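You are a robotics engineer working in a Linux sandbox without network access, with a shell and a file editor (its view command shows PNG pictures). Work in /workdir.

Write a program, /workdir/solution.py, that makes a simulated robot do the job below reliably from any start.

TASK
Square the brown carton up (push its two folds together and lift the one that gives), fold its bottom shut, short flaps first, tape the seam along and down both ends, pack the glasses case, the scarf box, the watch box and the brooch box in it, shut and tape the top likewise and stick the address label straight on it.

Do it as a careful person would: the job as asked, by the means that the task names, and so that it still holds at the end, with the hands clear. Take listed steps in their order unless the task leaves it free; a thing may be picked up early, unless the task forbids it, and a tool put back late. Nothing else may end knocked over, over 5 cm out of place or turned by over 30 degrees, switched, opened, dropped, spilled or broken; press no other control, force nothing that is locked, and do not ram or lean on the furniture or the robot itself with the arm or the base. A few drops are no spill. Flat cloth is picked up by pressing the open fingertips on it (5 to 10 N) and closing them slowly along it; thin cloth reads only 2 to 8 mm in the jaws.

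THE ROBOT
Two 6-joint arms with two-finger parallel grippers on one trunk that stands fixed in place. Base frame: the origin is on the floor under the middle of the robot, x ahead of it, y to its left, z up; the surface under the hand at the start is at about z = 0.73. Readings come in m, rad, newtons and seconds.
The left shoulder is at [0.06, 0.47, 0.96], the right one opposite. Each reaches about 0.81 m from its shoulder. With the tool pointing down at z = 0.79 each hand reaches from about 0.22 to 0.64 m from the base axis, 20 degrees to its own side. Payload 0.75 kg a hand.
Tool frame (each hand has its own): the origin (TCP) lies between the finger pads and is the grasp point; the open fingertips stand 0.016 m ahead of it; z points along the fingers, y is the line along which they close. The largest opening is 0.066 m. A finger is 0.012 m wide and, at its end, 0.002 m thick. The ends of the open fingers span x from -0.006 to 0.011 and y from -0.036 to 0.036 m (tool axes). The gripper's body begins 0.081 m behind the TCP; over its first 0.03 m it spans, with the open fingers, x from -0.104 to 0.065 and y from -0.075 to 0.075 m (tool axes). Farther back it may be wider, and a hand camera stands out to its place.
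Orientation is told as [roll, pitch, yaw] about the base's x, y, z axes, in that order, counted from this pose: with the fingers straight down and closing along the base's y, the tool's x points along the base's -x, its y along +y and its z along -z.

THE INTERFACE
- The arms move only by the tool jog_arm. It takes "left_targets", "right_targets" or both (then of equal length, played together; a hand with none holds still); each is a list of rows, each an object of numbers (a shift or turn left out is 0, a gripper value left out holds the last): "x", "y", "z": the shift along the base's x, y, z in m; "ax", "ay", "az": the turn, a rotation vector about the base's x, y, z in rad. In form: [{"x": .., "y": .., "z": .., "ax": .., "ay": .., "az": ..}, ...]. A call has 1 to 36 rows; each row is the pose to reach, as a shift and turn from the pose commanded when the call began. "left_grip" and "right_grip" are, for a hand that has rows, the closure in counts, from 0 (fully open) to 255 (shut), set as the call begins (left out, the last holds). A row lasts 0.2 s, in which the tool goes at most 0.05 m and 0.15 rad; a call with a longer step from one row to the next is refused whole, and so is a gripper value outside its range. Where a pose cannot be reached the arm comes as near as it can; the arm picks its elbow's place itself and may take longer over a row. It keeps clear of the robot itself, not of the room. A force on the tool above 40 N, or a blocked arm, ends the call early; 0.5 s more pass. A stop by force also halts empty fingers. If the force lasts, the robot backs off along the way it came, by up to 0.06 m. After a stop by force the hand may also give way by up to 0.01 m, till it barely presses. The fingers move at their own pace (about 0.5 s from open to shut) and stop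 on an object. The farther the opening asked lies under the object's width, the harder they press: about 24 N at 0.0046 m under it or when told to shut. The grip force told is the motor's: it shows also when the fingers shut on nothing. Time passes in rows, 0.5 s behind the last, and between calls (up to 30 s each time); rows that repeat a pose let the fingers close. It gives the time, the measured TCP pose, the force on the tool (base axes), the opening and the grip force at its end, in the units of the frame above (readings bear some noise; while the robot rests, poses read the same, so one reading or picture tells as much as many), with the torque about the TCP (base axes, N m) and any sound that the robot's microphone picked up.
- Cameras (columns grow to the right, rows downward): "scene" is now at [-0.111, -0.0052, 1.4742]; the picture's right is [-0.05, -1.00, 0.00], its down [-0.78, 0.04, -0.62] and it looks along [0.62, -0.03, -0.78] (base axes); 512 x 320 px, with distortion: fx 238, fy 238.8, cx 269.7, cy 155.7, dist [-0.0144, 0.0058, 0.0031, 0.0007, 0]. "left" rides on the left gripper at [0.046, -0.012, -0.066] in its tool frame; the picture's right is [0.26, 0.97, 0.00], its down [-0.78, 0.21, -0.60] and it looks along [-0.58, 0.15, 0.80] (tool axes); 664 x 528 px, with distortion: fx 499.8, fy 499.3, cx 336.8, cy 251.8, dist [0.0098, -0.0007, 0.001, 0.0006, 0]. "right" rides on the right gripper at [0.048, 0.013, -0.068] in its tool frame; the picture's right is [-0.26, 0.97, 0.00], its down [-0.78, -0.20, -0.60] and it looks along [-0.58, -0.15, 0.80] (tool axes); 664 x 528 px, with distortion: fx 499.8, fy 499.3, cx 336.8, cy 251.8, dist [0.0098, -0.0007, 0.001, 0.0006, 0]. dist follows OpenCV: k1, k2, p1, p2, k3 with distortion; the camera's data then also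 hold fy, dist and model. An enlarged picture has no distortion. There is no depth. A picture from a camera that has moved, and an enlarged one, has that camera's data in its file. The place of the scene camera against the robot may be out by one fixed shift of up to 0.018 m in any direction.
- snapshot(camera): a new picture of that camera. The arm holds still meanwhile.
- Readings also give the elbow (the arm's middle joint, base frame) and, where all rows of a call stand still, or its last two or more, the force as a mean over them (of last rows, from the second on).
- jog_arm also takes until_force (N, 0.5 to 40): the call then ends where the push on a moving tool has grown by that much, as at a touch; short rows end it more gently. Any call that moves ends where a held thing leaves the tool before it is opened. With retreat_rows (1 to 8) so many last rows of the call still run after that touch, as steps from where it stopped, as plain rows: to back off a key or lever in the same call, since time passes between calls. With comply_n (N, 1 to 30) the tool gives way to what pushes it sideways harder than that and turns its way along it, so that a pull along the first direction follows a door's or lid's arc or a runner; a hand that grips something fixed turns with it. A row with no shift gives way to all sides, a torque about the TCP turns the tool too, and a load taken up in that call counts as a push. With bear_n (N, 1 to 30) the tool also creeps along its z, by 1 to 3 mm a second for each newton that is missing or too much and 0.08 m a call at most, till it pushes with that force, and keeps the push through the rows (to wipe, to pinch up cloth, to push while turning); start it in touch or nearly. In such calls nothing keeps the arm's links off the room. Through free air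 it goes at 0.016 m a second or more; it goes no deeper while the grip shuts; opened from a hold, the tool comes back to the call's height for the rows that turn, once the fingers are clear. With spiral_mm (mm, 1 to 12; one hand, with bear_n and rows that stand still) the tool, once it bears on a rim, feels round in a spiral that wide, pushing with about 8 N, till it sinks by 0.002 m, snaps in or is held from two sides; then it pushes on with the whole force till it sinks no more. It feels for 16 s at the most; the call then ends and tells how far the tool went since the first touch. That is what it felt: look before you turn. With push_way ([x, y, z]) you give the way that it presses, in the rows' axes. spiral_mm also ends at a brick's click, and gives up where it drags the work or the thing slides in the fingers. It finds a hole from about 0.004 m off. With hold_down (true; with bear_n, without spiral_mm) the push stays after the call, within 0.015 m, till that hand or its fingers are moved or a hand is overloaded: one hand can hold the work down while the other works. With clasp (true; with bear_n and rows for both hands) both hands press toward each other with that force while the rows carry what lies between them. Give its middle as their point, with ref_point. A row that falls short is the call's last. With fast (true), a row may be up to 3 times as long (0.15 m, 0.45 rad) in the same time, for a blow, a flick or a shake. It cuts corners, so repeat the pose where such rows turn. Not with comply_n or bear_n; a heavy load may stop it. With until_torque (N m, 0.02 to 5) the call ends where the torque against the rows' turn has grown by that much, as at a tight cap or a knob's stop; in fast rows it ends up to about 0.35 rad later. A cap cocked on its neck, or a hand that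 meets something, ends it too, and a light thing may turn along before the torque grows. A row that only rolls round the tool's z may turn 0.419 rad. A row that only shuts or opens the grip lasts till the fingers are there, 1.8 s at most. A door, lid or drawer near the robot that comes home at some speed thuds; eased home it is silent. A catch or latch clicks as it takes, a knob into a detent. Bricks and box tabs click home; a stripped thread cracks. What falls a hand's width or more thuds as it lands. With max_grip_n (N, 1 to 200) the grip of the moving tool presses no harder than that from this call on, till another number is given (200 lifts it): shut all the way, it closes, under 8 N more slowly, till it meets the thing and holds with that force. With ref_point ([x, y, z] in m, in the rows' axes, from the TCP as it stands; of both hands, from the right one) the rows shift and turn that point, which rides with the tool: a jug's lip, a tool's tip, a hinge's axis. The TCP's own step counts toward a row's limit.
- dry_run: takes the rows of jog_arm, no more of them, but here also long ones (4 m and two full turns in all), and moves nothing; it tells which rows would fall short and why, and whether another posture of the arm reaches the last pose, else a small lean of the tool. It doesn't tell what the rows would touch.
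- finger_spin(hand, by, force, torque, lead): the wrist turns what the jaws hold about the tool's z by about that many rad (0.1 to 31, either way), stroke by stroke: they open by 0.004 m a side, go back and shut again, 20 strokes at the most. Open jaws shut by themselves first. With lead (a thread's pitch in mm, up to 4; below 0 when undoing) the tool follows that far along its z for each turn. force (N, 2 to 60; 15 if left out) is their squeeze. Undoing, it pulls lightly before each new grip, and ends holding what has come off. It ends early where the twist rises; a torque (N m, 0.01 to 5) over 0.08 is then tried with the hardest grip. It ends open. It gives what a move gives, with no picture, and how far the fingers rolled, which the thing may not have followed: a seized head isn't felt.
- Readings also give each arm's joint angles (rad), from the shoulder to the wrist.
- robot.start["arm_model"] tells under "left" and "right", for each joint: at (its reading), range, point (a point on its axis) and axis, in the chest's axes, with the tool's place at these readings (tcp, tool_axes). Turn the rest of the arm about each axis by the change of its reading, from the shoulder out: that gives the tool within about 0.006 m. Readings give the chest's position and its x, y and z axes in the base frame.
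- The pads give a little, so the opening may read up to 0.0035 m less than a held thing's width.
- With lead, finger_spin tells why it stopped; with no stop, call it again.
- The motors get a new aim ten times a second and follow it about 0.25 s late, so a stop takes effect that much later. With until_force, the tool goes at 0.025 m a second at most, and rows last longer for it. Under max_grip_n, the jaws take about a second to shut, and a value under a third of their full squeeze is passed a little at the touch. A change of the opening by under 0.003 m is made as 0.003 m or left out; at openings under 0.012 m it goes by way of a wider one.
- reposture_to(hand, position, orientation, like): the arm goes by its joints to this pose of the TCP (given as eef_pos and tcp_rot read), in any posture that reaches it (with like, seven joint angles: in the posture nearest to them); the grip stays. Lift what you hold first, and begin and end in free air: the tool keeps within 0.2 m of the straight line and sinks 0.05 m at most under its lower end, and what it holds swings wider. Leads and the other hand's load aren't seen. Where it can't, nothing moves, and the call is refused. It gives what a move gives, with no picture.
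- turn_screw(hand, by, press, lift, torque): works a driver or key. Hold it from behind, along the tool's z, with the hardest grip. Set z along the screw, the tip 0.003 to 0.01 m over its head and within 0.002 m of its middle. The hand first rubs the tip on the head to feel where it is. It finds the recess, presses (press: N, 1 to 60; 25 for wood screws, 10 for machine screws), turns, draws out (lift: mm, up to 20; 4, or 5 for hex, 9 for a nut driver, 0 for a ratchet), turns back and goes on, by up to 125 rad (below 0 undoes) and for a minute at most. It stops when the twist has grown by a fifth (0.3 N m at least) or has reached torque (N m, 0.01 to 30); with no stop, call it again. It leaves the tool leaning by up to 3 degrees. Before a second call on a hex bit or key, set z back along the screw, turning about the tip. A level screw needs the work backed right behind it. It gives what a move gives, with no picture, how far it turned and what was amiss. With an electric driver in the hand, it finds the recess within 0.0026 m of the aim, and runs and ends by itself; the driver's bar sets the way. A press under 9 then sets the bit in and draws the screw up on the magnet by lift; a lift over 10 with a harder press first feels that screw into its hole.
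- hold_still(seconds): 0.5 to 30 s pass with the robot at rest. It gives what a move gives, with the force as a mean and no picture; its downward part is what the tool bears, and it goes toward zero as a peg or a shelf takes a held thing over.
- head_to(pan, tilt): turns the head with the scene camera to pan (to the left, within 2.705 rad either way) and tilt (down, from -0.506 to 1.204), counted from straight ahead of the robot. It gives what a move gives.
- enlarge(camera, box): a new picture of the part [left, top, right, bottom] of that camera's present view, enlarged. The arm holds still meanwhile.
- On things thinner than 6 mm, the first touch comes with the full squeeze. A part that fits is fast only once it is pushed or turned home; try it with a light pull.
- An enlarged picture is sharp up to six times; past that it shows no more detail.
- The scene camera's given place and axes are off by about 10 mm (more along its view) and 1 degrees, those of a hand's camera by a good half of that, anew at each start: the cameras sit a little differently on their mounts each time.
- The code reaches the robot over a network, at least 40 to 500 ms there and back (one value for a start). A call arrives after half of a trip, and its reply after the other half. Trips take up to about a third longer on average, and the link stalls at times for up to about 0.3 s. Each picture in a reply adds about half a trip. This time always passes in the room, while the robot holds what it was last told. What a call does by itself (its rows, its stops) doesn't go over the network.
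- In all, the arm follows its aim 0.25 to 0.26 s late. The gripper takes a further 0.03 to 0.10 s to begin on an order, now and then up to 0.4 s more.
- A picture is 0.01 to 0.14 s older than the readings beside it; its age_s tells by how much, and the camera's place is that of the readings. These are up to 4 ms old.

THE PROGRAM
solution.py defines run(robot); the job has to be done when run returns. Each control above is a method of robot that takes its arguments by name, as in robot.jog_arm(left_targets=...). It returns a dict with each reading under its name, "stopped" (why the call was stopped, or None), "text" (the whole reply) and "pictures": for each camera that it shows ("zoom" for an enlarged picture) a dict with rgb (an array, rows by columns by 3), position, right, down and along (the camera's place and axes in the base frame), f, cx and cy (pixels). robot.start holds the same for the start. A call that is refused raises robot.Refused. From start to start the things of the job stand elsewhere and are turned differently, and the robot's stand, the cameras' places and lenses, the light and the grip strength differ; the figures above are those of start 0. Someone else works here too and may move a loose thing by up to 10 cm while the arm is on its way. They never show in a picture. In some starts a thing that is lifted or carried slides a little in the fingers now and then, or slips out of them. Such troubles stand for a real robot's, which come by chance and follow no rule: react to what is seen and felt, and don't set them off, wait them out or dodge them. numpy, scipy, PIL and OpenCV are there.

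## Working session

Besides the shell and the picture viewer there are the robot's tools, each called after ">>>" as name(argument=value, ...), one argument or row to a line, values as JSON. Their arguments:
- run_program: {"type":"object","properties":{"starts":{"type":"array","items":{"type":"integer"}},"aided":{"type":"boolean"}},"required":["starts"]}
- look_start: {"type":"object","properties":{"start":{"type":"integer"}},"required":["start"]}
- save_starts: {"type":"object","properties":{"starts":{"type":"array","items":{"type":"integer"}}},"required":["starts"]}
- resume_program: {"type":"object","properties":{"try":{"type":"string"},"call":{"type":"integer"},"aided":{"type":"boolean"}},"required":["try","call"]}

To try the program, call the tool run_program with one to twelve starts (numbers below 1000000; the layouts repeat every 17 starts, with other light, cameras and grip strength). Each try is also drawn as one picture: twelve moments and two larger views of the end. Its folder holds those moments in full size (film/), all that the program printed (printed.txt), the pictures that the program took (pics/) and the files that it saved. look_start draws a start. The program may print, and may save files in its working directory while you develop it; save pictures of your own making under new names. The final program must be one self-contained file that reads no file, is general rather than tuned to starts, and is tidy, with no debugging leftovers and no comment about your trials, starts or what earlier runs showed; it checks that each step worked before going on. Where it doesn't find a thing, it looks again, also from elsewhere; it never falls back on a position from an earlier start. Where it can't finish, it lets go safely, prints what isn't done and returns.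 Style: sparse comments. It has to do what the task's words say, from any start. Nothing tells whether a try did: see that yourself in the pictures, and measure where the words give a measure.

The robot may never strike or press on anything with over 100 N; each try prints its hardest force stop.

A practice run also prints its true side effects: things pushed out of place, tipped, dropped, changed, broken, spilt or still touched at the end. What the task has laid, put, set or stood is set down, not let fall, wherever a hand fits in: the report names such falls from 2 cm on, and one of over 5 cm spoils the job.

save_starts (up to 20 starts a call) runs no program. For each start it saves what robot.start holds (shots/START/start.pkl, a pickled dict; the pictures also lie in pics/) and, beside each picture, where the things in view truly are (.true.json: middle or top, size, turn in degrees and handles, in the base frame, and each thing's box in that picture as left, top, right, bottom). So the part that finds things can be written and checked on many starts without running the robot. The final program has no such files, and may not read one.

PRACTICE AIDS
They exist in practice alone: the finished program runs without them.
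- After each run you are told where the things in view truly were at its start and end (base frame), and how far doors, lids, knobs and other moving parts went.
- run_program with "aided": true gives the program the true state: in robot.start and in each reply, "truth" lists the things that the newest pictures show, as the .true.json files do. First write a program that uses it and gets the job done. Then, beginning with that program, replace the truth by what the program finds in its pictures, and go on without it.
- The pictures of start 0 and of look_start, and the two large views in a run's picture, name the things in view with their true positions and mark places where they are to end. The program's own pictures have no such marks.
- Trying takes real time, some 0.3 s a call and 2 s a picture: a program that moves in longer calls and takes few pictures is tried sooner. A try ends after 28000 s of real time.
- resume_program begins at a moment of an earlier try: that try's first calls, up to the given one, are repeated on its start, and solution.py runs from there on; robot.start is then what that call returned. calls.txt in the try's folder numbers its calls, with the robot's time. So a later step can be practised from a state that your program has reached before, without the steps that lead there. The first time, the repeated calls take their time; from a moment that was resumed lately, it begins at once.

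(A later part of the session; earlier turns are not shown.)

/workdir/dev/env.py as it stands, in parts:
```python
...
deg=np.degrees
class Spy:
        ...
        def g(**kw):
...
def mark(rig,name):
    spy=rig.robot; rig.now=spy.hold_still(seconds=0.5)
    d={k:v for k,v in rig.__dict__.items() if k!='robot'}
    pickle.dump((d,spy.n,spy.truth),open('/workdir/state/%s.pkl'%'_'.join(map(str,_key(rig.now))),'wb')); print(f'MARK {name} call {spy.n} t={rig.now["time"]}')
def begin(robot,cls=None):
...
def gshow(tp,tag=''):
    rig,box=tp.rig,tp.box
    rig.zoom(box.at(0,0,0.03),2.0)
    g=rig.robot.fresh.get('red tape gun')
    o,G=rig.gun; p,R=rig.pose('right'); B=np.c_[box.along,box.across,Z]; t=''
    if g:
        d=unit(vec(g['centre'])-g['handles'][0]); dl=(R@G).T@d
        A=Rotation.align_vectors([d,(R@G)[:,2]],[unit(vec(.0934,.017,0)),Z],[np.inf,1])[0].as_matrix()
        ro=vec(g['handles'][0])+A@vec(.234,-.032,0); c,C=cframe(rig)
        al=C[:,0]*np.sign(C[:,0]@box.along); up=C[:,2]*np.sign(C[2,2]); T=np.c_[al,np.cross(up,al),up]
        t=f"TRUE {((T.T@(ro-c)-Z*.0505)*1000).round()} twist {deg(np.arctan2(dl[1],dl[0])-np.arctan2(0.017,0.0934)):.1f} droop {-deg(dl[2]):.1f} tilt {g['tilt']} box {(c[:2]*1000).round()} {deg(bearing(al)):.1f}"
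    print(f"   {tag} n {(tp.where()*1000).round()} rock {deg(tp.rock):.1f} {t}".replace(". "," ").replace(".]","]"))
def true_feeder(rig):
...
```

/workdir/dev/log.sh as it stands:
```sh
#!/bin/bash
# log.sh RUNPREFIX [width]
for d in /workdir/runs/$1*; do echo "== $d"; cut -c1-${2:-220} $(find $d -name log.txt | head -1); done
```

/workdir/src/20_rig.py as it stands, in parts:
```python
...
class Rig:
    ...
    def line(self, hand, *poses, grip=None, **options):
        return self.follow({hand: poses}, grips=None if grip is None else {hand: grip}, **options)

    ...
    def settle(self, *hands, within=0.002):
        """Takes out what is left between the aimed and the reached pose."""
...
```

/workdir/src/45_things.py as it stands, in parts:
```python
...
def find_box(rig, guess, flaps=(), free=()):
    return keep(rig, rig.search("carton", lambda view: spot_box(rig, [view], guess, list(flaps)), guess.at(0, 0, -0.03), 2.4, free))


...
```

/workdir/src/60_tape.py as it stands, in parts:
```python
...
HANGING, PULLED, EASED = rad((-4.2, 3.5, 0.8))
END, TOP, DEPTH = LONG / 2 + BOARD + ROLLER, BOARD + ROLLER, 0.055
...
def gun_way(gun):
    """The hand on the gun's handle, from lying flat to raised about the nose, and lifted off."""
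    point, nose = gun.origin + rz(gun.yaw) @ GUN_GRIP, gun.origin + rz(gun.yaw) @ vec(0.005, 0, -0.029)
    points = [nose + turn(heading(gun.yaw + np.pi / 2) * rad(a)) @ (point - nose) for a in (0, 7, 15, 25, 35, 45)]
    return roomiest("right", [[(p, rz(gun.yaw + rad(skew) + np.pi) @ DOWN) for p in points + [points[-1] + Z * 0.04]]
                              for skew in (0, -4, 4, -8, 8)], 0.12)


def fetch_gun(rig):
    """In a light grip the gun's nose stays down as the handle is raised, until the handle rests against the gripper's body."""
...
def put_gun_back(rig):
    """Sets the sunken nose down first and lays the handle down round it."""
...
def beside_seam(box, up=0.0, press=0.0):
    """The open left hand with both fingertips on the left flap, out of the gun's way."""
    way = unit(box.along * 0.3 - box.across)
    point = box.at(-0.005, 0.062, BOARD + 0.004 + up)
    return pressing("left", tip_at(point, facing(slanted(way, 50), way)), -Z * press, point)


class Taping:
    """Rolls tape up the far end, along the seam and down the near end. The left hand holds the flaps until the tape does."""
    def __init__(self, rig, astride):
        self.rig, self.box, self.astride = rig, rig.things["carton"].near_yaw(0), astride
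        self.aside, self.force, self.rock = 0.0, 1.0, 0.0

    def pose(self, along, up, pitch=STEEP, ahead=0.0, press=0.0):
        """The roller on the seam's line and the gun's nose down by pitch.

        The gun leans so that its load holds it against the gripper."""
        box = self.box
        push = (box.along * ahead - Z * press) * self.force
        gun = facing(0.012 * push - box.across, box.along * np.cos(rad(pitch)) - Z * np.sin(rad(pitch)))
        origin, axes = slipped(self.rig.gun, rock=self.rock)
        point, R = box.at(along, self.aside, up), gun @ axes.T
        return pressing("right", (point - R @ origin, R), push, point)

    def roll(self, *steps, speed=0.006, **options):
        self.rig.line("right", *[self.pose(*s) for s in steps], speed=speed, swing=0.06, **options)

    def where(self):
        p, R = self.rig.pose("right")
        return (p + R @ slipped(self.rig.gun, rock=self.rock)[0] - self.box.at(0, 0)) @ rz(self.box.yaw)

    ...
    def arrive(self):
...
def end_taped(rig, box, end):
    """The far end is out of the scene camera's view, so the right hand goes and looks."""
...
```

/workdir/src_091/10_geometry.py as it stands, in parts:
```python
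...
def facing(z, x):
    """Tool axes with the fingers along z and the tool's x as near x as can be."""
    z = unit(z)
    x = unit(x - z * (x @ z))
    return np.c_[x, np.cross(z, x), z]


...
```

View /workdir/v/a.png

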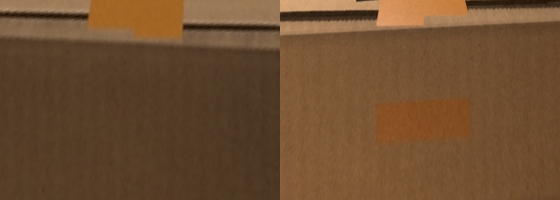

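```bash
cd /workdir; cat > dev/step.py <<'E'
from env import *
def run(robot):
    rig=begin(robot); rig.verbose=0; rig.showfit=0
    t=Taping(rig,False); t.rock=HANGING; S=SHALLOW
    t.roll((-END - 0.016, 0.01, S), (-END - 0.016, -0.006, S), speed=0.012); rig.settle('right')
    t.roll((-END + 0.008, -0.006, S), speed=0.004, rest=1); gshow(t,'slid')
    old=t.box; box=find_box(rig,old); print('moved',((box.middle-old.middle)@rz(old.yaw)*1000).round(1))
    rig.line('left',beside_seam(box),beside_seam(box,0,9),speed=0.01); gshow(t,'pressed')
    mark(rig,'contact')
    for x in (0.004,0.008,0.012):
        a=-END+0.008+x
        t.roll((a,-0.006,S),speed=0.004,rest=1); gshow(t,f'on {x}')
        t.roll((a,-0.03,S),speed=0.004,rest=1); gshow(t,'mid')
        t.roll((a,-DEPTH,S),speed=0.004,rest=1); gshow(t,'down')
        t.roll((-END - 0.02, -DEPTH, S), (-END - 0.03, 0.06, S), speed=0.012)
        rig.go("right", gun_way(rig.home)[-1], pace=0.6)
        if end_taped(rig,find_box(rig,box),-1): break
        rig.go('right',t.pose(-END-0.02,0.07,S),pace=0.6)
        t.roll((-END - 0.016, -0.006, S), speed=0.012); rig.settle('right')
E
```

```text
(no output)
```

>>> resume_program(
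  try="099_start0",
  call=236,
  aided=true,
)

```text
start 0: the program ran to its end; ended at 534 s after 52 calls; force stops 0; side effects: carton back bottom is still touched; tape gun is still touched; picture: runs/100_start0/film.png
truly, at the start (base frame, m): brown carton middle [0.343, -0.168, 0.732], turned -78.0 degrees; glasses case middle [0.329, 0.08, 0.748], turned -64.0 degrees; brown carton inside top [0.299, -0.177, 0.818], turned -78.0 degrees; scarf box middle [0.525, -0.018, 0.745], turned -105.0 degrees; watch box middle [0.261, 0.271, 0.75], turned 139.0 degrees; brooch box middle [0.442, 0.182, 0.744], turned 65.0 degrees; address label middle [0.556, 0.183, 0.805], turned -104.0 degrees; brown carton back top flap middle [0.47, -0.315, 0.742], turned to 0.0 degrees (shut 90.0, open 0.0); brown carton back wall middle [0.378, -0.334, 0.742], turned to 178.0 degrees (shut 90.0, open 0.0); brown carton front top flap middle [0.435, -0.148, 0.732], turned to 0.0 degrees (shut 90.0, open 0.0); brown carton left top flap middle [0.424, -0.115, 0.739], turned to 0.0 degrees (shut 90.0, open 0.0); brown carton left wall middle [0.336, -0.134, 0.739], turned to 2.0 degrees (shut 90.0, open 0.0); brown carton back bottom flap middle [0.286, -0.353, 0.742], turned to 0.0 degrees (shut 90.0, open 0.0); red tape gun middle [0.486, -0.506, 0.759], turned 17.0 degrees; brown carton front bottom flap middle [0.251, -0.187, 0.732], turned to 0.0 degrees (shut 90.0, open 0.0); brown carton left bottom flap middle [0.248, -0.152, 0.739], turned to 0.0 degrees (shut 90.0, open 0.0)
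truly, at the end (base frame, m): brown carton middle [0.391, -0.253, 0.866], turned -22.0 degrees; glasses case middle [0.329, 0.08, 0.748], turned -64.0 degrees; brown carton inside top [0.423, -0.173, 0.911], turned -22.0 degrees; scarf box middle [0.527, -0.018, 0.745], turned -104.0 degrees; watch box middle [0.261, 0.271, 0.75], turned 139.0 degrees; brooch box middle [0.442, 0.182, 0.744], turned 65.0 degrees; address label middle [0.556, 0.183, 0.805], turned -104.0 degrees; brown carton back bottom flap middle [0.443, -0.133, 0.917], turned to 90.3 degrees (shut 90.0, open 0.0); brown carton back wall middle [0.458, -0.093, 0.866], turned to 91.2 degrees (shut 90.0, open 0.0); red tape gun middle [0.216, -0.1, 1.043], turned -29.0 degrees; brown carton left bottom flap middle [0.351, -0.145, 0.913], turned to 90.0 degrees (shut 90.0, open 0.0); brown carton front bottom flap middle [0.407, -0.213, 0.917], turned to 90.0 degrees (shut 90.0, open 0.0); brown carton left wall middle [0.312, -0.128, 0.866], turned to 88.8 degrees (shut 90.0, open 0.0); brown carton back top flap middle [0.458, -0.093, 0.773], turned to -0.3 degrees (shut 90.0, open 0.0); brown carton left top flap middle [0.312, -0.128, 0.777], turned to 0.0 degrees (shut 90.0, open 0.0); brown carton front top flap middle [0.392, -0.252, 0.773], turned to 2.3 degrees (shut 90.0, open 0.0)
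truly, parts that move: brown carton back top flap turns from 90 (shut) to 0 (open) degrees: 0 at the start, -0.4 to 0.6 on the way, -0.3 at the end; brown carton back wall turns from 90 (shut) to 0 (open) degrees: 178 at the start, 91.2 to 178 on the way, 91.2 at the end; brown carton front top flap turns from 90 (shut) to 0 (open) degrees: 0 at the start, 0 to 2.3 on the way, 2.3 at the end; brown carton left top flap turns from 90 (shut) to 0 (open) degrees: 0 at the start, 0 to 0 on the way, 0 at the end; brown carton left wall turns from 90 (shut) to 0 (open) degrees: 2 at the start, 2 to 88.8 on the way, 88.8 at the end; brown carton back bottom flap turns from 90 (shut) to 0 (open) degrees: 0 at the start, 0 to 90.3 on the way, 90.3 at the end; brown carton front bottom flap turns from 90 (shut) to 0 (open) degrees: 0 at the start, 0 to 90.3 on the way, 90 at the end; brown carton left bottom flap turns from 90 (shut) to 0 (open) degrees: 0 at the start, 0 to 90.2 on the way, 90 at the end
MARK contact call 243 t=408.6
```

```bash
cd /workdir; dev/log.sh 100 170
```

```text
== /workdir/runs/100_start0
resumed, mismatch 0.3
   slid n [-129    2   -6] rock -4.2 TRUE [-136    5   -6] twist -5.2 droop 1.9 tilt 93 box [ 425 -172] -22.3
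moved [10.8  0.1  0. ]
   pressed n [-128    1   -6] rock -4.2 TRUE [-136    4   -6] twist -5.1 droop 1.9 tilt 93 box [ 425 -172] -22.3
MARK contact call 243 t=408.6
   on 0.004 n [-128    3   -7] rock -4.2 TRUE [-135    7   -6] twist -4.8 droop 2.3 tilt 93 box [ 425 -172] -22.3
   mid n [-128    4  -29] rock -4.2 TRUE [-136    8  -28] twist -5.0 droop 1.8 tilt 94 box [ 425 -172] -22.3
   down n [-128    4  -55] rock -4.2 TRUE [-134    6  -54] twist -4.8 droop 1.6 tilt 94 box [ 425 -172] -22.3
   [251]>> heard: snap
   cells [-1. -1. -1.]
   on 0.008 n [-129    3  -11] rock -4.2 TRUE [-137  -22   -9] twist -5.2 droop -7.3 tilt 87 box [ 425 -172] -22.3
   mid n [-127    7  -27] rock -4.2 TRUE [-136  -21  -25] twist -5.0 droop -8.0 tilt 87 box [ 425 -172] -22.3
   down n [-129    3  -57] rock -4.2 TRUE [-139  -30  -56] twist -5.2 droop -9.5 tilt 87 box [ 425 -172] -22.3
   cells [-1. -1. -1.]
   on 0.012 n [-128    3  -12] rock -4.2 TRUE [-138  -31  -12] twist -5.9 droop -9.0 tilt 86 box [ 425 -172] -22.3
   mid n [-126    8  -25] rock -4.2 TRUE [-137  -31  -25] twist -5.8 droop -10.3 tilt 87 box [ 425 -172] -22.3
   down n [-127    5  -57] rock -4.2 TRUE [-141  -46  -54] twist -5.3 droop -14.1 tilt 86 box [ 425 -173] -22.3
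   cells [-1. -1. -1.]
```

```bash
cd /workdir; python - <<'E'
p='/workdir/src/60_tape.py'
s=open(p).read()
s=s.replace("gun = facing(0.012 * push - box.across,","gun = facing(self.yawed * box.along - self.lean * Z - box.across,").replace("self.aside, self.force, self.rock = 0.0, 1.0, 0.0","self.aside, self.force, self.rock, self.yawed, self.lean = 0.0, 1.0, 0.0, 0.0, 0.0")
open(p,'w').write(s)
s=open('/workdir/dev/env.py').read()
a=s.index("        t=f\"TRUE"); b=s.index("    print(f\"   {tag} n")
s=s[:a]+'''        u,v,w=(R@G).T; m=-deg(dl[2]); dt=g['tilt']-deg(np.arccos(w[2]))
        de,rho=np.linalg.solve([[.984,-.179],[-u[2],v[2]]],[m,dt]) if -u[2]<.85 else (m,0)
        t=f"TRUE {((T.T@(ro-c)-Z*.0505)*1000).round()} tw {deg(np.arctan2(dl[1],dl[0])-np.arctan2(0.017,0.0934)):.1f} droop {de:.1f} roll {rho:.0f} tilt {g['tilt']} box {(c[:2]*1000).round()}"
'''+s[b:]
open('/workdir/dev/env.py','w').write(s)
E
cat > dev/step.py <<'E'
from env import *
def run(robot):
    rig=begin(robot); rig.verbose=0; rig.showfit=0
    for n,(yawed,lean,F,S) in enumerate(((.2,0,1.2,45),(0,-.3,1.2,45),(.2,0,2.2,45),(.1,-.25,2.2,30))):
        print('VARIANT',yawed,lean,F,S)
        t=Taping(rig,False); t.rock=HANGING
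        if n:
            put_gun_back(rig); fetch_gun(rig); t.arrive(); box=t.box
            rig.line('left',beside_seam(box),beside_seam(box,0.03),speed=0.01)
            t.yawed,t.lean=yawed,lean
            rig.go('right',t.pose(-END-0.022,0.07,S),pace=0.6)
        t.yawed,t.lean=yawed,lean
        t.roll((-END - 0.022, 0.01, S), (-END - 0.022, -0.006, S), speed=0.012); rig.settle('right'); gshow(t,'before')
        t.roll((-END + 0.002, -0.006, S), speed=0.004, rest=1); gshow(t,'slid')
        old=t.box; box=find_box(rig,old); a=t.where()[0]
        rig.line('left',beside_seam(box),beside_seam(box,0,9),speed=0.01)
        print('   C',((t.pose(a,-.006,S,1)[0]-t.pose(a,-.006,S)[0])@rz(box.yaw)*1000).round(1))
        t.roll((a,-0.006,S,F),speed=0.004,rest=1); gshow(t,'on')
        t.roll((a,-DEPTH,S,F),speed=0.004,rest=1); gshow(t,'down')
        t.roll((-END - 0.02, -DEPTH, S), (-END - 0.03, 0.06, S), speed=0.012)
        rig.go("right", gun_way(rig.home)[-1], pace=0.6)
        end_taped(rig,find_box(rig,box),-1)
E
```

```text
(no output)
```

>>> resume_program(
  try="099_start0",
  call=236,
  aided=true,
)

```text
start 0: the program ran to its end; ended at 691 s after 138 calls; force stops 0; side effects: carton back bottom is still touched; tape gun is still touched; picture: runs/101_start0/film.png
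truly, at the start (base frame, m): brown carton middle [0.343, -0.168, 0.732], turned -78.0 degrees; glasses case middle [0.329, 0.08, 0.748], turned -64.0 degrees; brown carton inside top [0.299, -0.177, 0.818], turned -78.0 degrees; scarf box middle [0.525, -0.018, 0.745], turned -105.0 degrees; watch box middle [0.261, 0.271, 0.75], turned 139.0 degrees; brooch box middle [0.442, 0.182, 0.744], turned 65.0 degrees; address label middle [0.556, 0.183, 0.805], turned -104.0 degrees; brown carton back top flap middle [0.47, -0.315, 0.742], turned to 0.0 degrees (shut 90.0, open 0.0); brown carton back wall middle [0.378, -0.334, 0.742], turned to 178.0 degrees (shut 90.0, open 0.0); brown carton front top flap middle [0.435, -0.148, 0.732], turned to 0.0 degrees (shut 90.0, open 0.0); brown carton left top flap middle [0.424, -0.115, 0.739], turned to 0.0 degrees (shut 90.0, open 0.0); brown carton left wall middle [0.336, -0.134, 0.739], turned to 2.0 degrees (shut 90.0, open 0.0); brown carton back bottom flap middle [0.286, -0.353, 0.742], turned to 0.0 degrees (shut 90.0, open 0.0); red tape gun middle [0.486, -0.506, 0.759], turned 17.0 degrees; brown carton front bottom flap middle [0.251, -0.187, 0.732], turned to 0.0 degrees (shut 90.0, open 0.0); brown carton left bottom flap middle [0.248, -0.152, 0.739], turned to 0.0 degrees (shut 90.0, open 0.0)
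truly, at the end (base frame, m): brown carton middle [0.41, -0.261, 0.866], turned -22.0 degrees; glasses case middle [0.329, 0.08, 0.748], turned -64.0 degrees; brown carton inside top [0.443, -0.18, 0.911], turned -22.0 degrees; scarf box middle [0.527, -0.018, 0.745], turned -104.0 degrees; watch box middle [0.261, 0.271, 0.75], turned 139.0 degrees; brooch box middle [0.442, 0.182, 0.744], turned 65.0 degrees; address label middle [0.556, 0.183, 0.805], turned -104.0 degrees; brown carton back bottom flap middle [0.462, -0.141, 0.917], turned to 90.3 degrees (shut 90.0, open 0.0); brown carton back wall middle [0.478, -0.101, 0.866], turned to 91.2 degrees (shut 90.0, open 0.0); red tape gun middle [0.563, -0.488, 0.905], turned 12.0 degrees; brown carton left bottom flap middle [0.371, -0.152, 0.913], turned to 90.0 degrees (shut 90.0, open 0.0); brown carton front bottom flap middle [0.426, -0.221, 0.917], turned to 89.8 degrees (shut 90.0, open 0.0); brown carton right bottom flap middle [0.517, -0.209, 0.913], turned to 90.1 degrees (shut 90.0, open 0.0); brown carton left wall middle [0.331, -0.135, 0.866], turned to 88.8 degrees (shut 90.0, open 0.0); brown carton back top flap middle [0.478, -0.101, 0.773], turned to -0.3 degrees (shut 90.0, open 0.0); brown carton left top flap middle [0.331, -0.135, 0.777], turned to 0.0 degrees (shut 90.0, open 0.0)
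truly, parts that move: brown carton back top flap turns from 90 (shut) to 0 (open) degrees: 0 at the start, -0.3 to 0.6 on the way, -0.3 at the end; brown carton back wall turns from 90 (shut) to 0 (open) degrees: 178 at the start, 91.2 to 178 on the way, 91.2 at the end; brown carton front top flap turns from 90 (shut) to 0 (open) degrees: 0 at the start, 0 to 0 on the way, 0 at the end; brown carton left top flap turns from 90 (shut) to 0 (open) degrees: 0 at the start, 0 to 0 on the way, 0 at the end; brown carton left wall turns from 90 (shut) to 0 (open) degrees: 2 at the start, 2 to 88.8 on the way, 88.8 at the end; brown carton back bottom flap turns from 90 (shut) to 0 (open) degrees: 0 at the start, 0 to 90.3 on the way, 90.3 at the end; brown carton front bottom flap turns from 90 (shut) to 0 (open) degrees: 0 at the start, 0 to 90.3 on the way, 89.8 at the end; brown carton left bottom flap turns from 90 (shut) to 0 (open) degrees: 0 at the start, 0 to 90.1 on the way, 90 at the end
```

```bash
cd /workdir; dev/log.sh 101 170
```

```text
== /workdir/runs/101_start0
resumed, mismatch 0.3
VARIANT 0.2 0 1.2 45
   before n [-158    2   -4] rock -4.2 TRUE [-150    5   -2] tw -4.6 droop 2.3 roll 1 tilt 93 box [ 412 -166]
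   slid n [-136    2   -7] rock -4.2 TRUE [-138    6   -5] tw -4.7 droop 2.0 roll 2 tilt 93 box [ 421 -170]
   C [3.7 0.  0.7]
   on n [-134   -0   -7] rock -4.2 TRUE [-135    3   -4] tw -4.2 droop 2.1 roll 2 tilt 93 box [ 421 -170]
   [245]>> heard: snap, rip, snap
   down n [-134    3  -52] rock -4.2 TRUE [-137   -2  -50] tw -4.9 droop -0.2 roll 3 tilt 93 box [ 421 -170]
   cells [ 1.  1. -1.]
VARIANT 0 -0.3 1.2 45
   hold [-6.  -3.2] 3.9 match 0.94 0.62
   before n [-157   -2   -5] rock -4.2 TRUE [-146   -5   -0] tw -3.8 droop 1.4 roll 3 tilt 76 box [ 421 -170]
   slid n [-135   -1   -6] rock -4.2 TRUE [-135   -5   -2] tw -4.1 droop 1.0 roll 3 tilt 76 box [ 430 -174]
   C [4.5 0.3 1.3]
   on n [-134   -1   -4] rock -4.2 TRUE [-135   -4   -2] tw -4.4 droop 1.6 roll 3 tilt 77 box [ 430 -174]
   down n [-133   -1  -51] rock -4.2 TRUE [-135   -4  -48] tw -4.4 droop 1.5 roll 3 tilt 77 box [ 430 -174]
   cells [ 1.  1. -1.]
VARIANT 0.2 0 2.2 45
   hold [-4.9 -0.8] 0.8 match 0.96 0.65
   before n [-158   -0   -7] rock -4.2 TRUE [-150   -1    2] tw -3.7 droop 1.1 roll 1 tilt 91 box [ 430 -174]
   slid n [-136    0   -6] rock -4.2 TRUE [-138   -1    2] tw -4.2 droop 0.8 roll 1 tilt 91 box [ 438 -177]
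   C [ 4.  -0.2  0.8]
   on n [-133   -1   -3] rock -4.2 TRUE [-137   -3    3] tw -4.7 droop 0.6 roll 1 tilt 91 box [ 438 -177]
   [326]>> heard: rip, snap, rip, snap
   down n [-134    1  -49] rock -4.2 TRUE [-137  -12  -43] tw -4.9 droop -2.2 roll 3 tilt 91 box [ 438 -177]
   cells [ 1.  1. -1.]
VARIANT 0.1 -0.25 2.2 30
   hold [-4.7 -0.5] 0.3 match 0.95 0.67
   before n [-158    1   -8] rock -4.2 TRUE [-147    6    8] tw -1.0 droop 1.2 roll -1 tilt 75 box [ 438 -177]
   slid n [-137    2   -7] rock -4.2 TRUE [-132    7    8] tw -1.1 droop 1.3 roll -2 tilt 75 box [ 445 -180]
   C [3.8 0.2 0.8]
   on n [-124   -0    1] rock -4.2 TRUE [-121    6   16] tw -1.0 droop 1.5 roll -2 tilt 75 box [ 445 -180]
   [368]>> heard: rip
   down n [-113    6  -22] rock -4.2 TRUE [-104   -1   19] tw 4.9 droop -6.0 roll -4 tilt 67 box [ 445 -180]
   [371]>> heard: snap
   cells [ 1.  1. -1.]
```

```bash
cd /workdir && wc -l src/*.py && cat src/60_tape.py
```

```text
   215 src/10_geometry.py
   327 src/20_rig.py
   133 src/30_calibration.py
   125 src/40_seeing.py
   328 src/45_things.py
   458 src/50_carton.py
   281 src/60_tape.py
   256 src/70_pack.py
    78 src/80_label.py
    87 src/90_job.py
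  2288 total


# Taping

GUN_GRIP, GUN_MIDDLE, GUN_WEIGHT, GUN_DROOP = vec(-0.2, 0.037, -0.0115), vec(-0.12, 0.05, 0), 3.0, rad(42)
GUN_BALLS = vec((0, 0, 0, 0.03), (-0.05, 0.02, 0, 0.03), (-0.106, 0.061, 0, 0.06), (-0.2, 0.037, 0, 0.022), (-0.28, 0.037, 0, 0.022))
GUN_STRIP = np.vstack([GUN_ROLLER, prism([(-0.105, 0.009, 0)], Z * 0.024, -Z * 0.024)])
UPRIGHT, STEEP, SHALLOW = 84, 75, 45
# The handle rocks in the jaws and stays so: the nose is up by this much under its own weight, on the far wall and after that.
HANGING, PULLED, EASED = rad((-4.2, 3.5, 0.8))
END, TOP, DEPTH = LONG / 2 + BOARD + ROLLER, BOARD + ROLLER, 0.055


def hold_gun(rig, origin, axes):
    rig.gun = origin, axes
    rig.load["right"] = [np.c_[origin + GUN_BALLS[:, :3] @ axes.T, GUN_BALLS[:, 3]]]
    rig.weight["right"] = GUN_WEIGHT, origin + axes @ GUN_MIDDLE


def slipped(hold, roll=0.0, droop=0.0, aside=0.0, rock=0.0):
    """The gun's origin and axes in the hand after it has turned about the grip and slid."""
    origin, axes = hold
    turned = axes @ turn(vec(roll, droop, rock))
    return origin + axes @ (GUN_GRIP + Z * aside) - turned @ GUN_GRIP, turned


def gun_way(gun):
    """The hand on the gun's handle, from lying flat to raised about the nose, and lifted off."""
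    point, nose = gun.origin + rz(gun.yaw) @ GUN_GRIP, gun.origin + rz(gun.yaw) @ vec(0.005, 0, -0.029)
    points = [nose + turn(heading(gun.yaw + np.pi / 2) * rad(a)) @ (point - nose) for a in (0, 7, 15, 25, 35, 45)]
    return roomiest("right", [[(p, rz(gun.yaw + rad(skew) + np.pi) @ DOWN) for p in points + [points[-1] + Z * 0.04]]
                              for skew in (0, -4, 4, -8, 8)], 0.12)


def fetch_gun(rig):
    """In a light grip the gun's nose stays down as the handle is raised, until the handle rests against the gripper's body."""
    def hover(gun):
        p, R = gun_way(gun)[0]
        rig.go("right", (p + Z * 0.09, R), grip=0.055)

    def find(gun):
        return keep(rig, rig.search("tape gun", lambda view: spot_gun(rig, view, gun) or spot_gun(rig, view), gun.middle, 3.2, ["right"]))

    def take(way):
        p, R = way[0]
        rig.line("right", (p + Z * 0.035, R), speed=0.02)
        rig.settle("right")
        rig.line("right", way[0], speed=0.01)
        if abs(rig.grip("right", 0, rest=6, max_grip_n=12) - 0.021) > 0.006:
            raise Failed("the jaws are not on the handle")
        rig.weight["right"] = GUN_WEIGHT / 2, np.zeros(3)
        rig.line("right", *way[1:-1], (way[-2][0] + Z * 0.008, R), speed=0.012)
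        rig.grip("right", 0, rest=6, max_grip_n=200)
        axes = (ry(-GUN_DROOP) @ DOWN @ rz(np.pi)).T
        hold_gun(rig, *slipped((axes @ -GUN_GRIP, axes), aside=0.009))
        rig.line("right", way[-1], speed=0.02)
        if not holding(rig, "right"):
            raise Failed("the tape gun has left the hand")

    for _ in range(4):
        gun = approach(rig.things["tape gun"], hover, find)
        rig.home = rig.home or gun
        try:
            return take(gun_way(gun))
        except Failed as trouble:
            print("Taking the tape gun again:", trouble)
            rig.gun = None
            rig.withdraw("right")
    raise Failed("the tape gun cannot be taken")


def put_gun_back(rig):
    """Sets the sunken nose down first and lays the handle down round it."""
    way = gun_way(keep(rig, rig.home))[::-1]
    rig.go("right", way[0], pace=0.6)
    rig.line("right", way[1], speed=0.01)
    rig.weight["right"] = 0.0, np.zeros(3)
    rig.line("right", *way[2:], speed=0.01, rest=1, max_grip_n=12)
    rig.grip("right", 0.05, max_grip_n=200)
    rig.load["right"], rig.gun = (), None
    rig.shift("right", Z * 0.08, speed=0.02)


def beside_seam(box, up=0.0, press=0.0):
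    """The open left hand with both fingertips on the left flap, out of the gun's way."""
    way = unit(box.along * 0.3 - box.across)
    point = box.at(-0.005, 0.062, BOARD + 0.004 + up)
    return pressing("left", tip_at(point, facing(slanted(way, 50), way)), -Z * press, point)


class Taping:
    """Rolls tape up the far end, along the seam and down the near end. The left hand holds the flaps until the tape does."""

    def __init__(self, rig, astride):
        self.rig, self.box, self.astride = rig, rig.things["carton"].near_yaw(0), astride
        self.aside, self.force, self.rock, self.yawed, self.lean = 0.0, 1.0, 0.0, 0.0, 0.0

    def pose(self, along, up, pitch=STEEP, ahead=0.0, press=0.0):
        """The roller on the seam's line and the gun's nose down by pitch.

        The gun leans so that its load holds it against the gripper."""
        box = self.box
        push = (box.along * ahead - Z * press) * self.force
        gun = facing(self.yawed * box.along - self.lean * Z - box.across, box.along * np.cos(rad(pitch)) - Z * np.sin(rad(pitch)))
        origin, axes = slipped(self.rig.gun, rock=self.rock)
        point, R = box.at(along, self.aside, up), gun @ axes.T
        return pressing("right", (point - R @ origin, R), push, point)

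    def roll(self, *steps, speed=0.006, **options):
        self.rig.line("right", *[self.pose(*s) for s in steps], speed=speed, swing=0.06, **options)

    def where(self):
        p, R = self.rig.pose("right")
        return (p + R @ slipped(self.rig.gun, rock=self.rock)[0] - self.box.at(0, 0)) @ rz(self.box.yaw)

    def picture(self):
        """A layer that shows how the gun sits in the hand. Where tape may lie on the carton, its colour tells nothing."""
        def shape(x):
            origin, axes = slipped(hold, *x, rock)
            return [p + (origin + part @ axes.T) @ R.T for part in (GUN_ROLL, GUN_HANDLE, GUN_STRIP)]

        rig, box = self.rig, self.box
        if not holding(rig, "right"):
            raise Failed("the tape gun has left the hand")
        (p, R), hold, rock = rig.pose("right"), rig.gun, self.rock
        view = rig.zoom(p + R @ (hold[0] + hold[1] @ vec(-0.11, 0.04, 0)), 3.6)
        strip = outline(view, [slab(box.middle, box.yaw, LONG + 0.012, 0.052, box.rim - 0.05, box.rim + BOARD)])
        return view, evidence(rig, view, ["red", "tape"]) - strip * evidence(rig, view, ["tape"], []), shape

    def fit_hold(self, layers, spread):
        for reach in (1, 3):
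            x = fit(layers, np.zeros(3), vec(spread) * reach, 22, stay=60)
            match, seen = edge_match(*layers[-1][:2], layers[-1][2](x)[:1])
            print(f"   hold {np.degrees(x[:2]).round(1)} {x[2] * 1000:.1f} match {match:.2f} {seen:.2f}")  #dev
            if match > 0.7 and seen > 0.15:
                hold_gun(self.rig, *slipped(self.rig.gun, *x))
                return True
        return False

    def look(self):
        self.box = find_box(self.rig, self.box)
        self.fit_hold([self.picture()], (0.002, 0.025, 0.0003))
        gshow(self)

    def arrive(self):
        self.rock = HANGING
        for along in (0.12, 0.1, 0.13):
            layers = []
            for pitch in (SHALLOW, STEEP):
                self.rig.go("right", self.pose(along, 0.09, pitch), pace=0.6)
                layers.append(self.picture())
            if self.fit_hold(layers, (0.07, 0.06, 0.007)):
                self.box = find_box(self.rig, self.box)
                return
        raise Failed("the tape gun is not seen in the hand")

    def far_end(self):
        self.roll((END + 0.012, 0.04, UPRIGHT), (END + 0.012, -DEPTH, UPRIGHT), speed=0.012)
        self.rig.settle("right")
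        gshow(self, "before")
        self.rock = PULLED
        self.roll((END, -DEPTH, UPRIGHT, -1), speed=0.005, rest=1)
        gshow(self, "on")
        self.roll((END, -0.002, UPRIGHT - 4, -1), speed=0.005, rest=1)
        gshow(self, "up")
        self.rock = EASED
        self.roll((END + 0.002, 0.004), (END, TOP + 0.018), (0.105, TOP + 0.018), speed=0.01)
        self.rig.settle("right")

    def bear(self, along):
        """Presses the roller on the top, and learns from where it comes to rest how far it is from the hand."""
        for _ in range(4):
            self.roll((along, TOP, STEEP, 0, 5), rest=1)
            miss = np.clip(self.where()[2] - TOP, -0.005, 0.01)
            origin, axes = self.rig.gun
            hold_gun(self.rig, origin - self.rig.pose("right")[1][2] * miss, axes)
            print(f"   give {miss * 1000:.1f}", end="")  #dev
            if abs(miss) < 0.002:
                return
        raise Failed("the roller does not come to bear on the carton")

    def make_way(self):
        rig, box = self.rig, self.box
        if self.astride:
            rig.line("left", on_seam(box, HOLD), on_seam(box, HOLD - 0.01, 0.02, 0.03), on_seam(box, HOLD - 0.03, 0.1, 0.05), speed=0.02)
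        self.astride = False
        rig.go("left", beside_seam(box, 0.04), grip=FULL)
        rig.settle("left")
        rig.line("left", beside_seam(box), beside_seam(box, 0, 9), speed=0.01)

    def seam(self):
        """Tells whether it got to the end. The roller is eased and set right wherever it has run off the line."""
        stops, rips = (0.105, 0.075, 0.03, -0.02, -0.075, -0.125), self.rig.rips
        for here, there in zip(stops, stops[1:]):
            self.bear(here)
            self.look()
            if abs(self.where()[1] - self.aside) > 0.004:
                self.roll((here, TOP), (here, TOP + 0.003), rest=1)
                self.rig.settle("right")
                self.roll((here, TOP), (here, TOP, STEEP, 0, 5))
            if self.astride and there < 0:
                if self.rig.rips == rips:
                    self.roll((here, TOP), (here, TOP + 0.08))
                    return False
                self.make_way()
            self.roll((there, TOP, STEEP, 0, 5))
        return True

    def near_end(self):
        """The roller runs off the edge and down the wall. The carton is left free to slide, which limits the push on the gun."""
        gshow(self, "edge")
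        self.roll((-END + 0.004, TOP - 0.002, STEEP, 0, 2), (-END - 0.016, 0.014))
        self.rig.line("left", beside_seam(self.box), beside_seam(self.box, 0.03), speed=0.015)
        self.rig.settle("right")
        self.look()
        mark(self.rig, "off")
        self.near_wall()

    def near_wall(self):
        self.rock = HANGING
        self.roll((-END - 0.016, 0.01, SHALLOW), (-END - 0.016, -0.006, SHALLOW), speed=0.012)
        self.rig.settle("right")
        gshow(self, "before")
        self.roll((-END + 0.008, -0.006, SHALLOW), speed=0.004, rest=1)
        gshow(self, "on")
        self.roll((-END + 0.018, -DEPTH, SHALLOW), speed=0.004, rest=1)
        gshow(self, "down")
        self.roll((-END - 0.03, -DEPTH, SHALLOW), (-END - 0.04, 0.06, SHALLOW), speed=0.012)

    def strip(self):
        self.arrive()
        self.far_end()
        if self.seam():
            self.near_end()


def taped(rig, view, middles, first, second):
    """Which of these spots show tape, in a patch that is spanned by two ways."""
    steps = np.linspace(-1, 1, 5)
    spots = vec([[middle + first * a + second * b for a in steps for b in steps] for middle in middles])
    shares = view.sample(spots, evidence(rig, view, ["tape"], ["carton", "table"])).mean(1)
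    print("   cells", shares.round(1))  #dev
    return shares > 0.2


def seam_taped(rig, box):
    """Which stretches of the seam, from the near end on, show tape."""
    return taped(rig, rig.zoom(box.at(-0.02, 0), 3.2), [box.at(a, 0, BOARD) for a in np.linspace(-0.108, 0.108, 10)],
                 box.along * 0.005, box.across * 0.012)


def end_taped(rig, box, end):
    """The far end is out of the scene camera's view, so the right hand goes and looks."""
    spots = [box.at(end * (LONG / 2 + BOARD), 0, -depth) for depth in (0.01, 0.03, 0.05)]
    if end < 0:
        view = rig.zoom(spots[1], 4)
    else:
        view = rig.peer("right", spots[1], [box.at(*at) for at in ((0.21, 0, 0.12), (0.19, -0.03, 0.14), (0.19, -0.08, 0.13), (0.17, -0.04, 0.15))])
    rig.walls = getattr(rig, "walls", []) + [view.sample(plane(box.at(end * (LONG / 2 + BOARD), .07, .015), -Z * .0005, -box.across * .0005, 200, 280))]; cv2.imwrite("walls.png", np.hstack(rig.walls)[..., ::-1])  #dev
    return view is None or taped(rig, view, spots, Z * 0.004, box.across * 0.012).all()


def tape_seam(rig, astride):
    """Lays a strip, and another over it as long as a bare spot shows."""
    taping = Taping(rig, astride)
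    if not astride:
        taping.make_way()
    for taping.aside, taping.force in ((0, 1), (0, 1.3), (0.005, 1.3), (-0.005, 1.3)):
        if not rig.gun:
            fetch_gun(rig)
        mark(rig, "gun")
        taping.strip()
        rig.go("right", gun_way(rig.home)[-1], pace=0.6)
        box = taping.box = find_box(rig, taping.box)
        if not taping.astride and seam_taped(rig, box).all() and end_taped(rig, box, -1):
            put_gun_back(rig)
            if end_taped(rig, box, 1):
                rig.line("left", beside_seam(box), beside_seam(box, 0.05))
                rig.home = None
                return
    raise Failed("the tape does not cover the seam and both ends")
```

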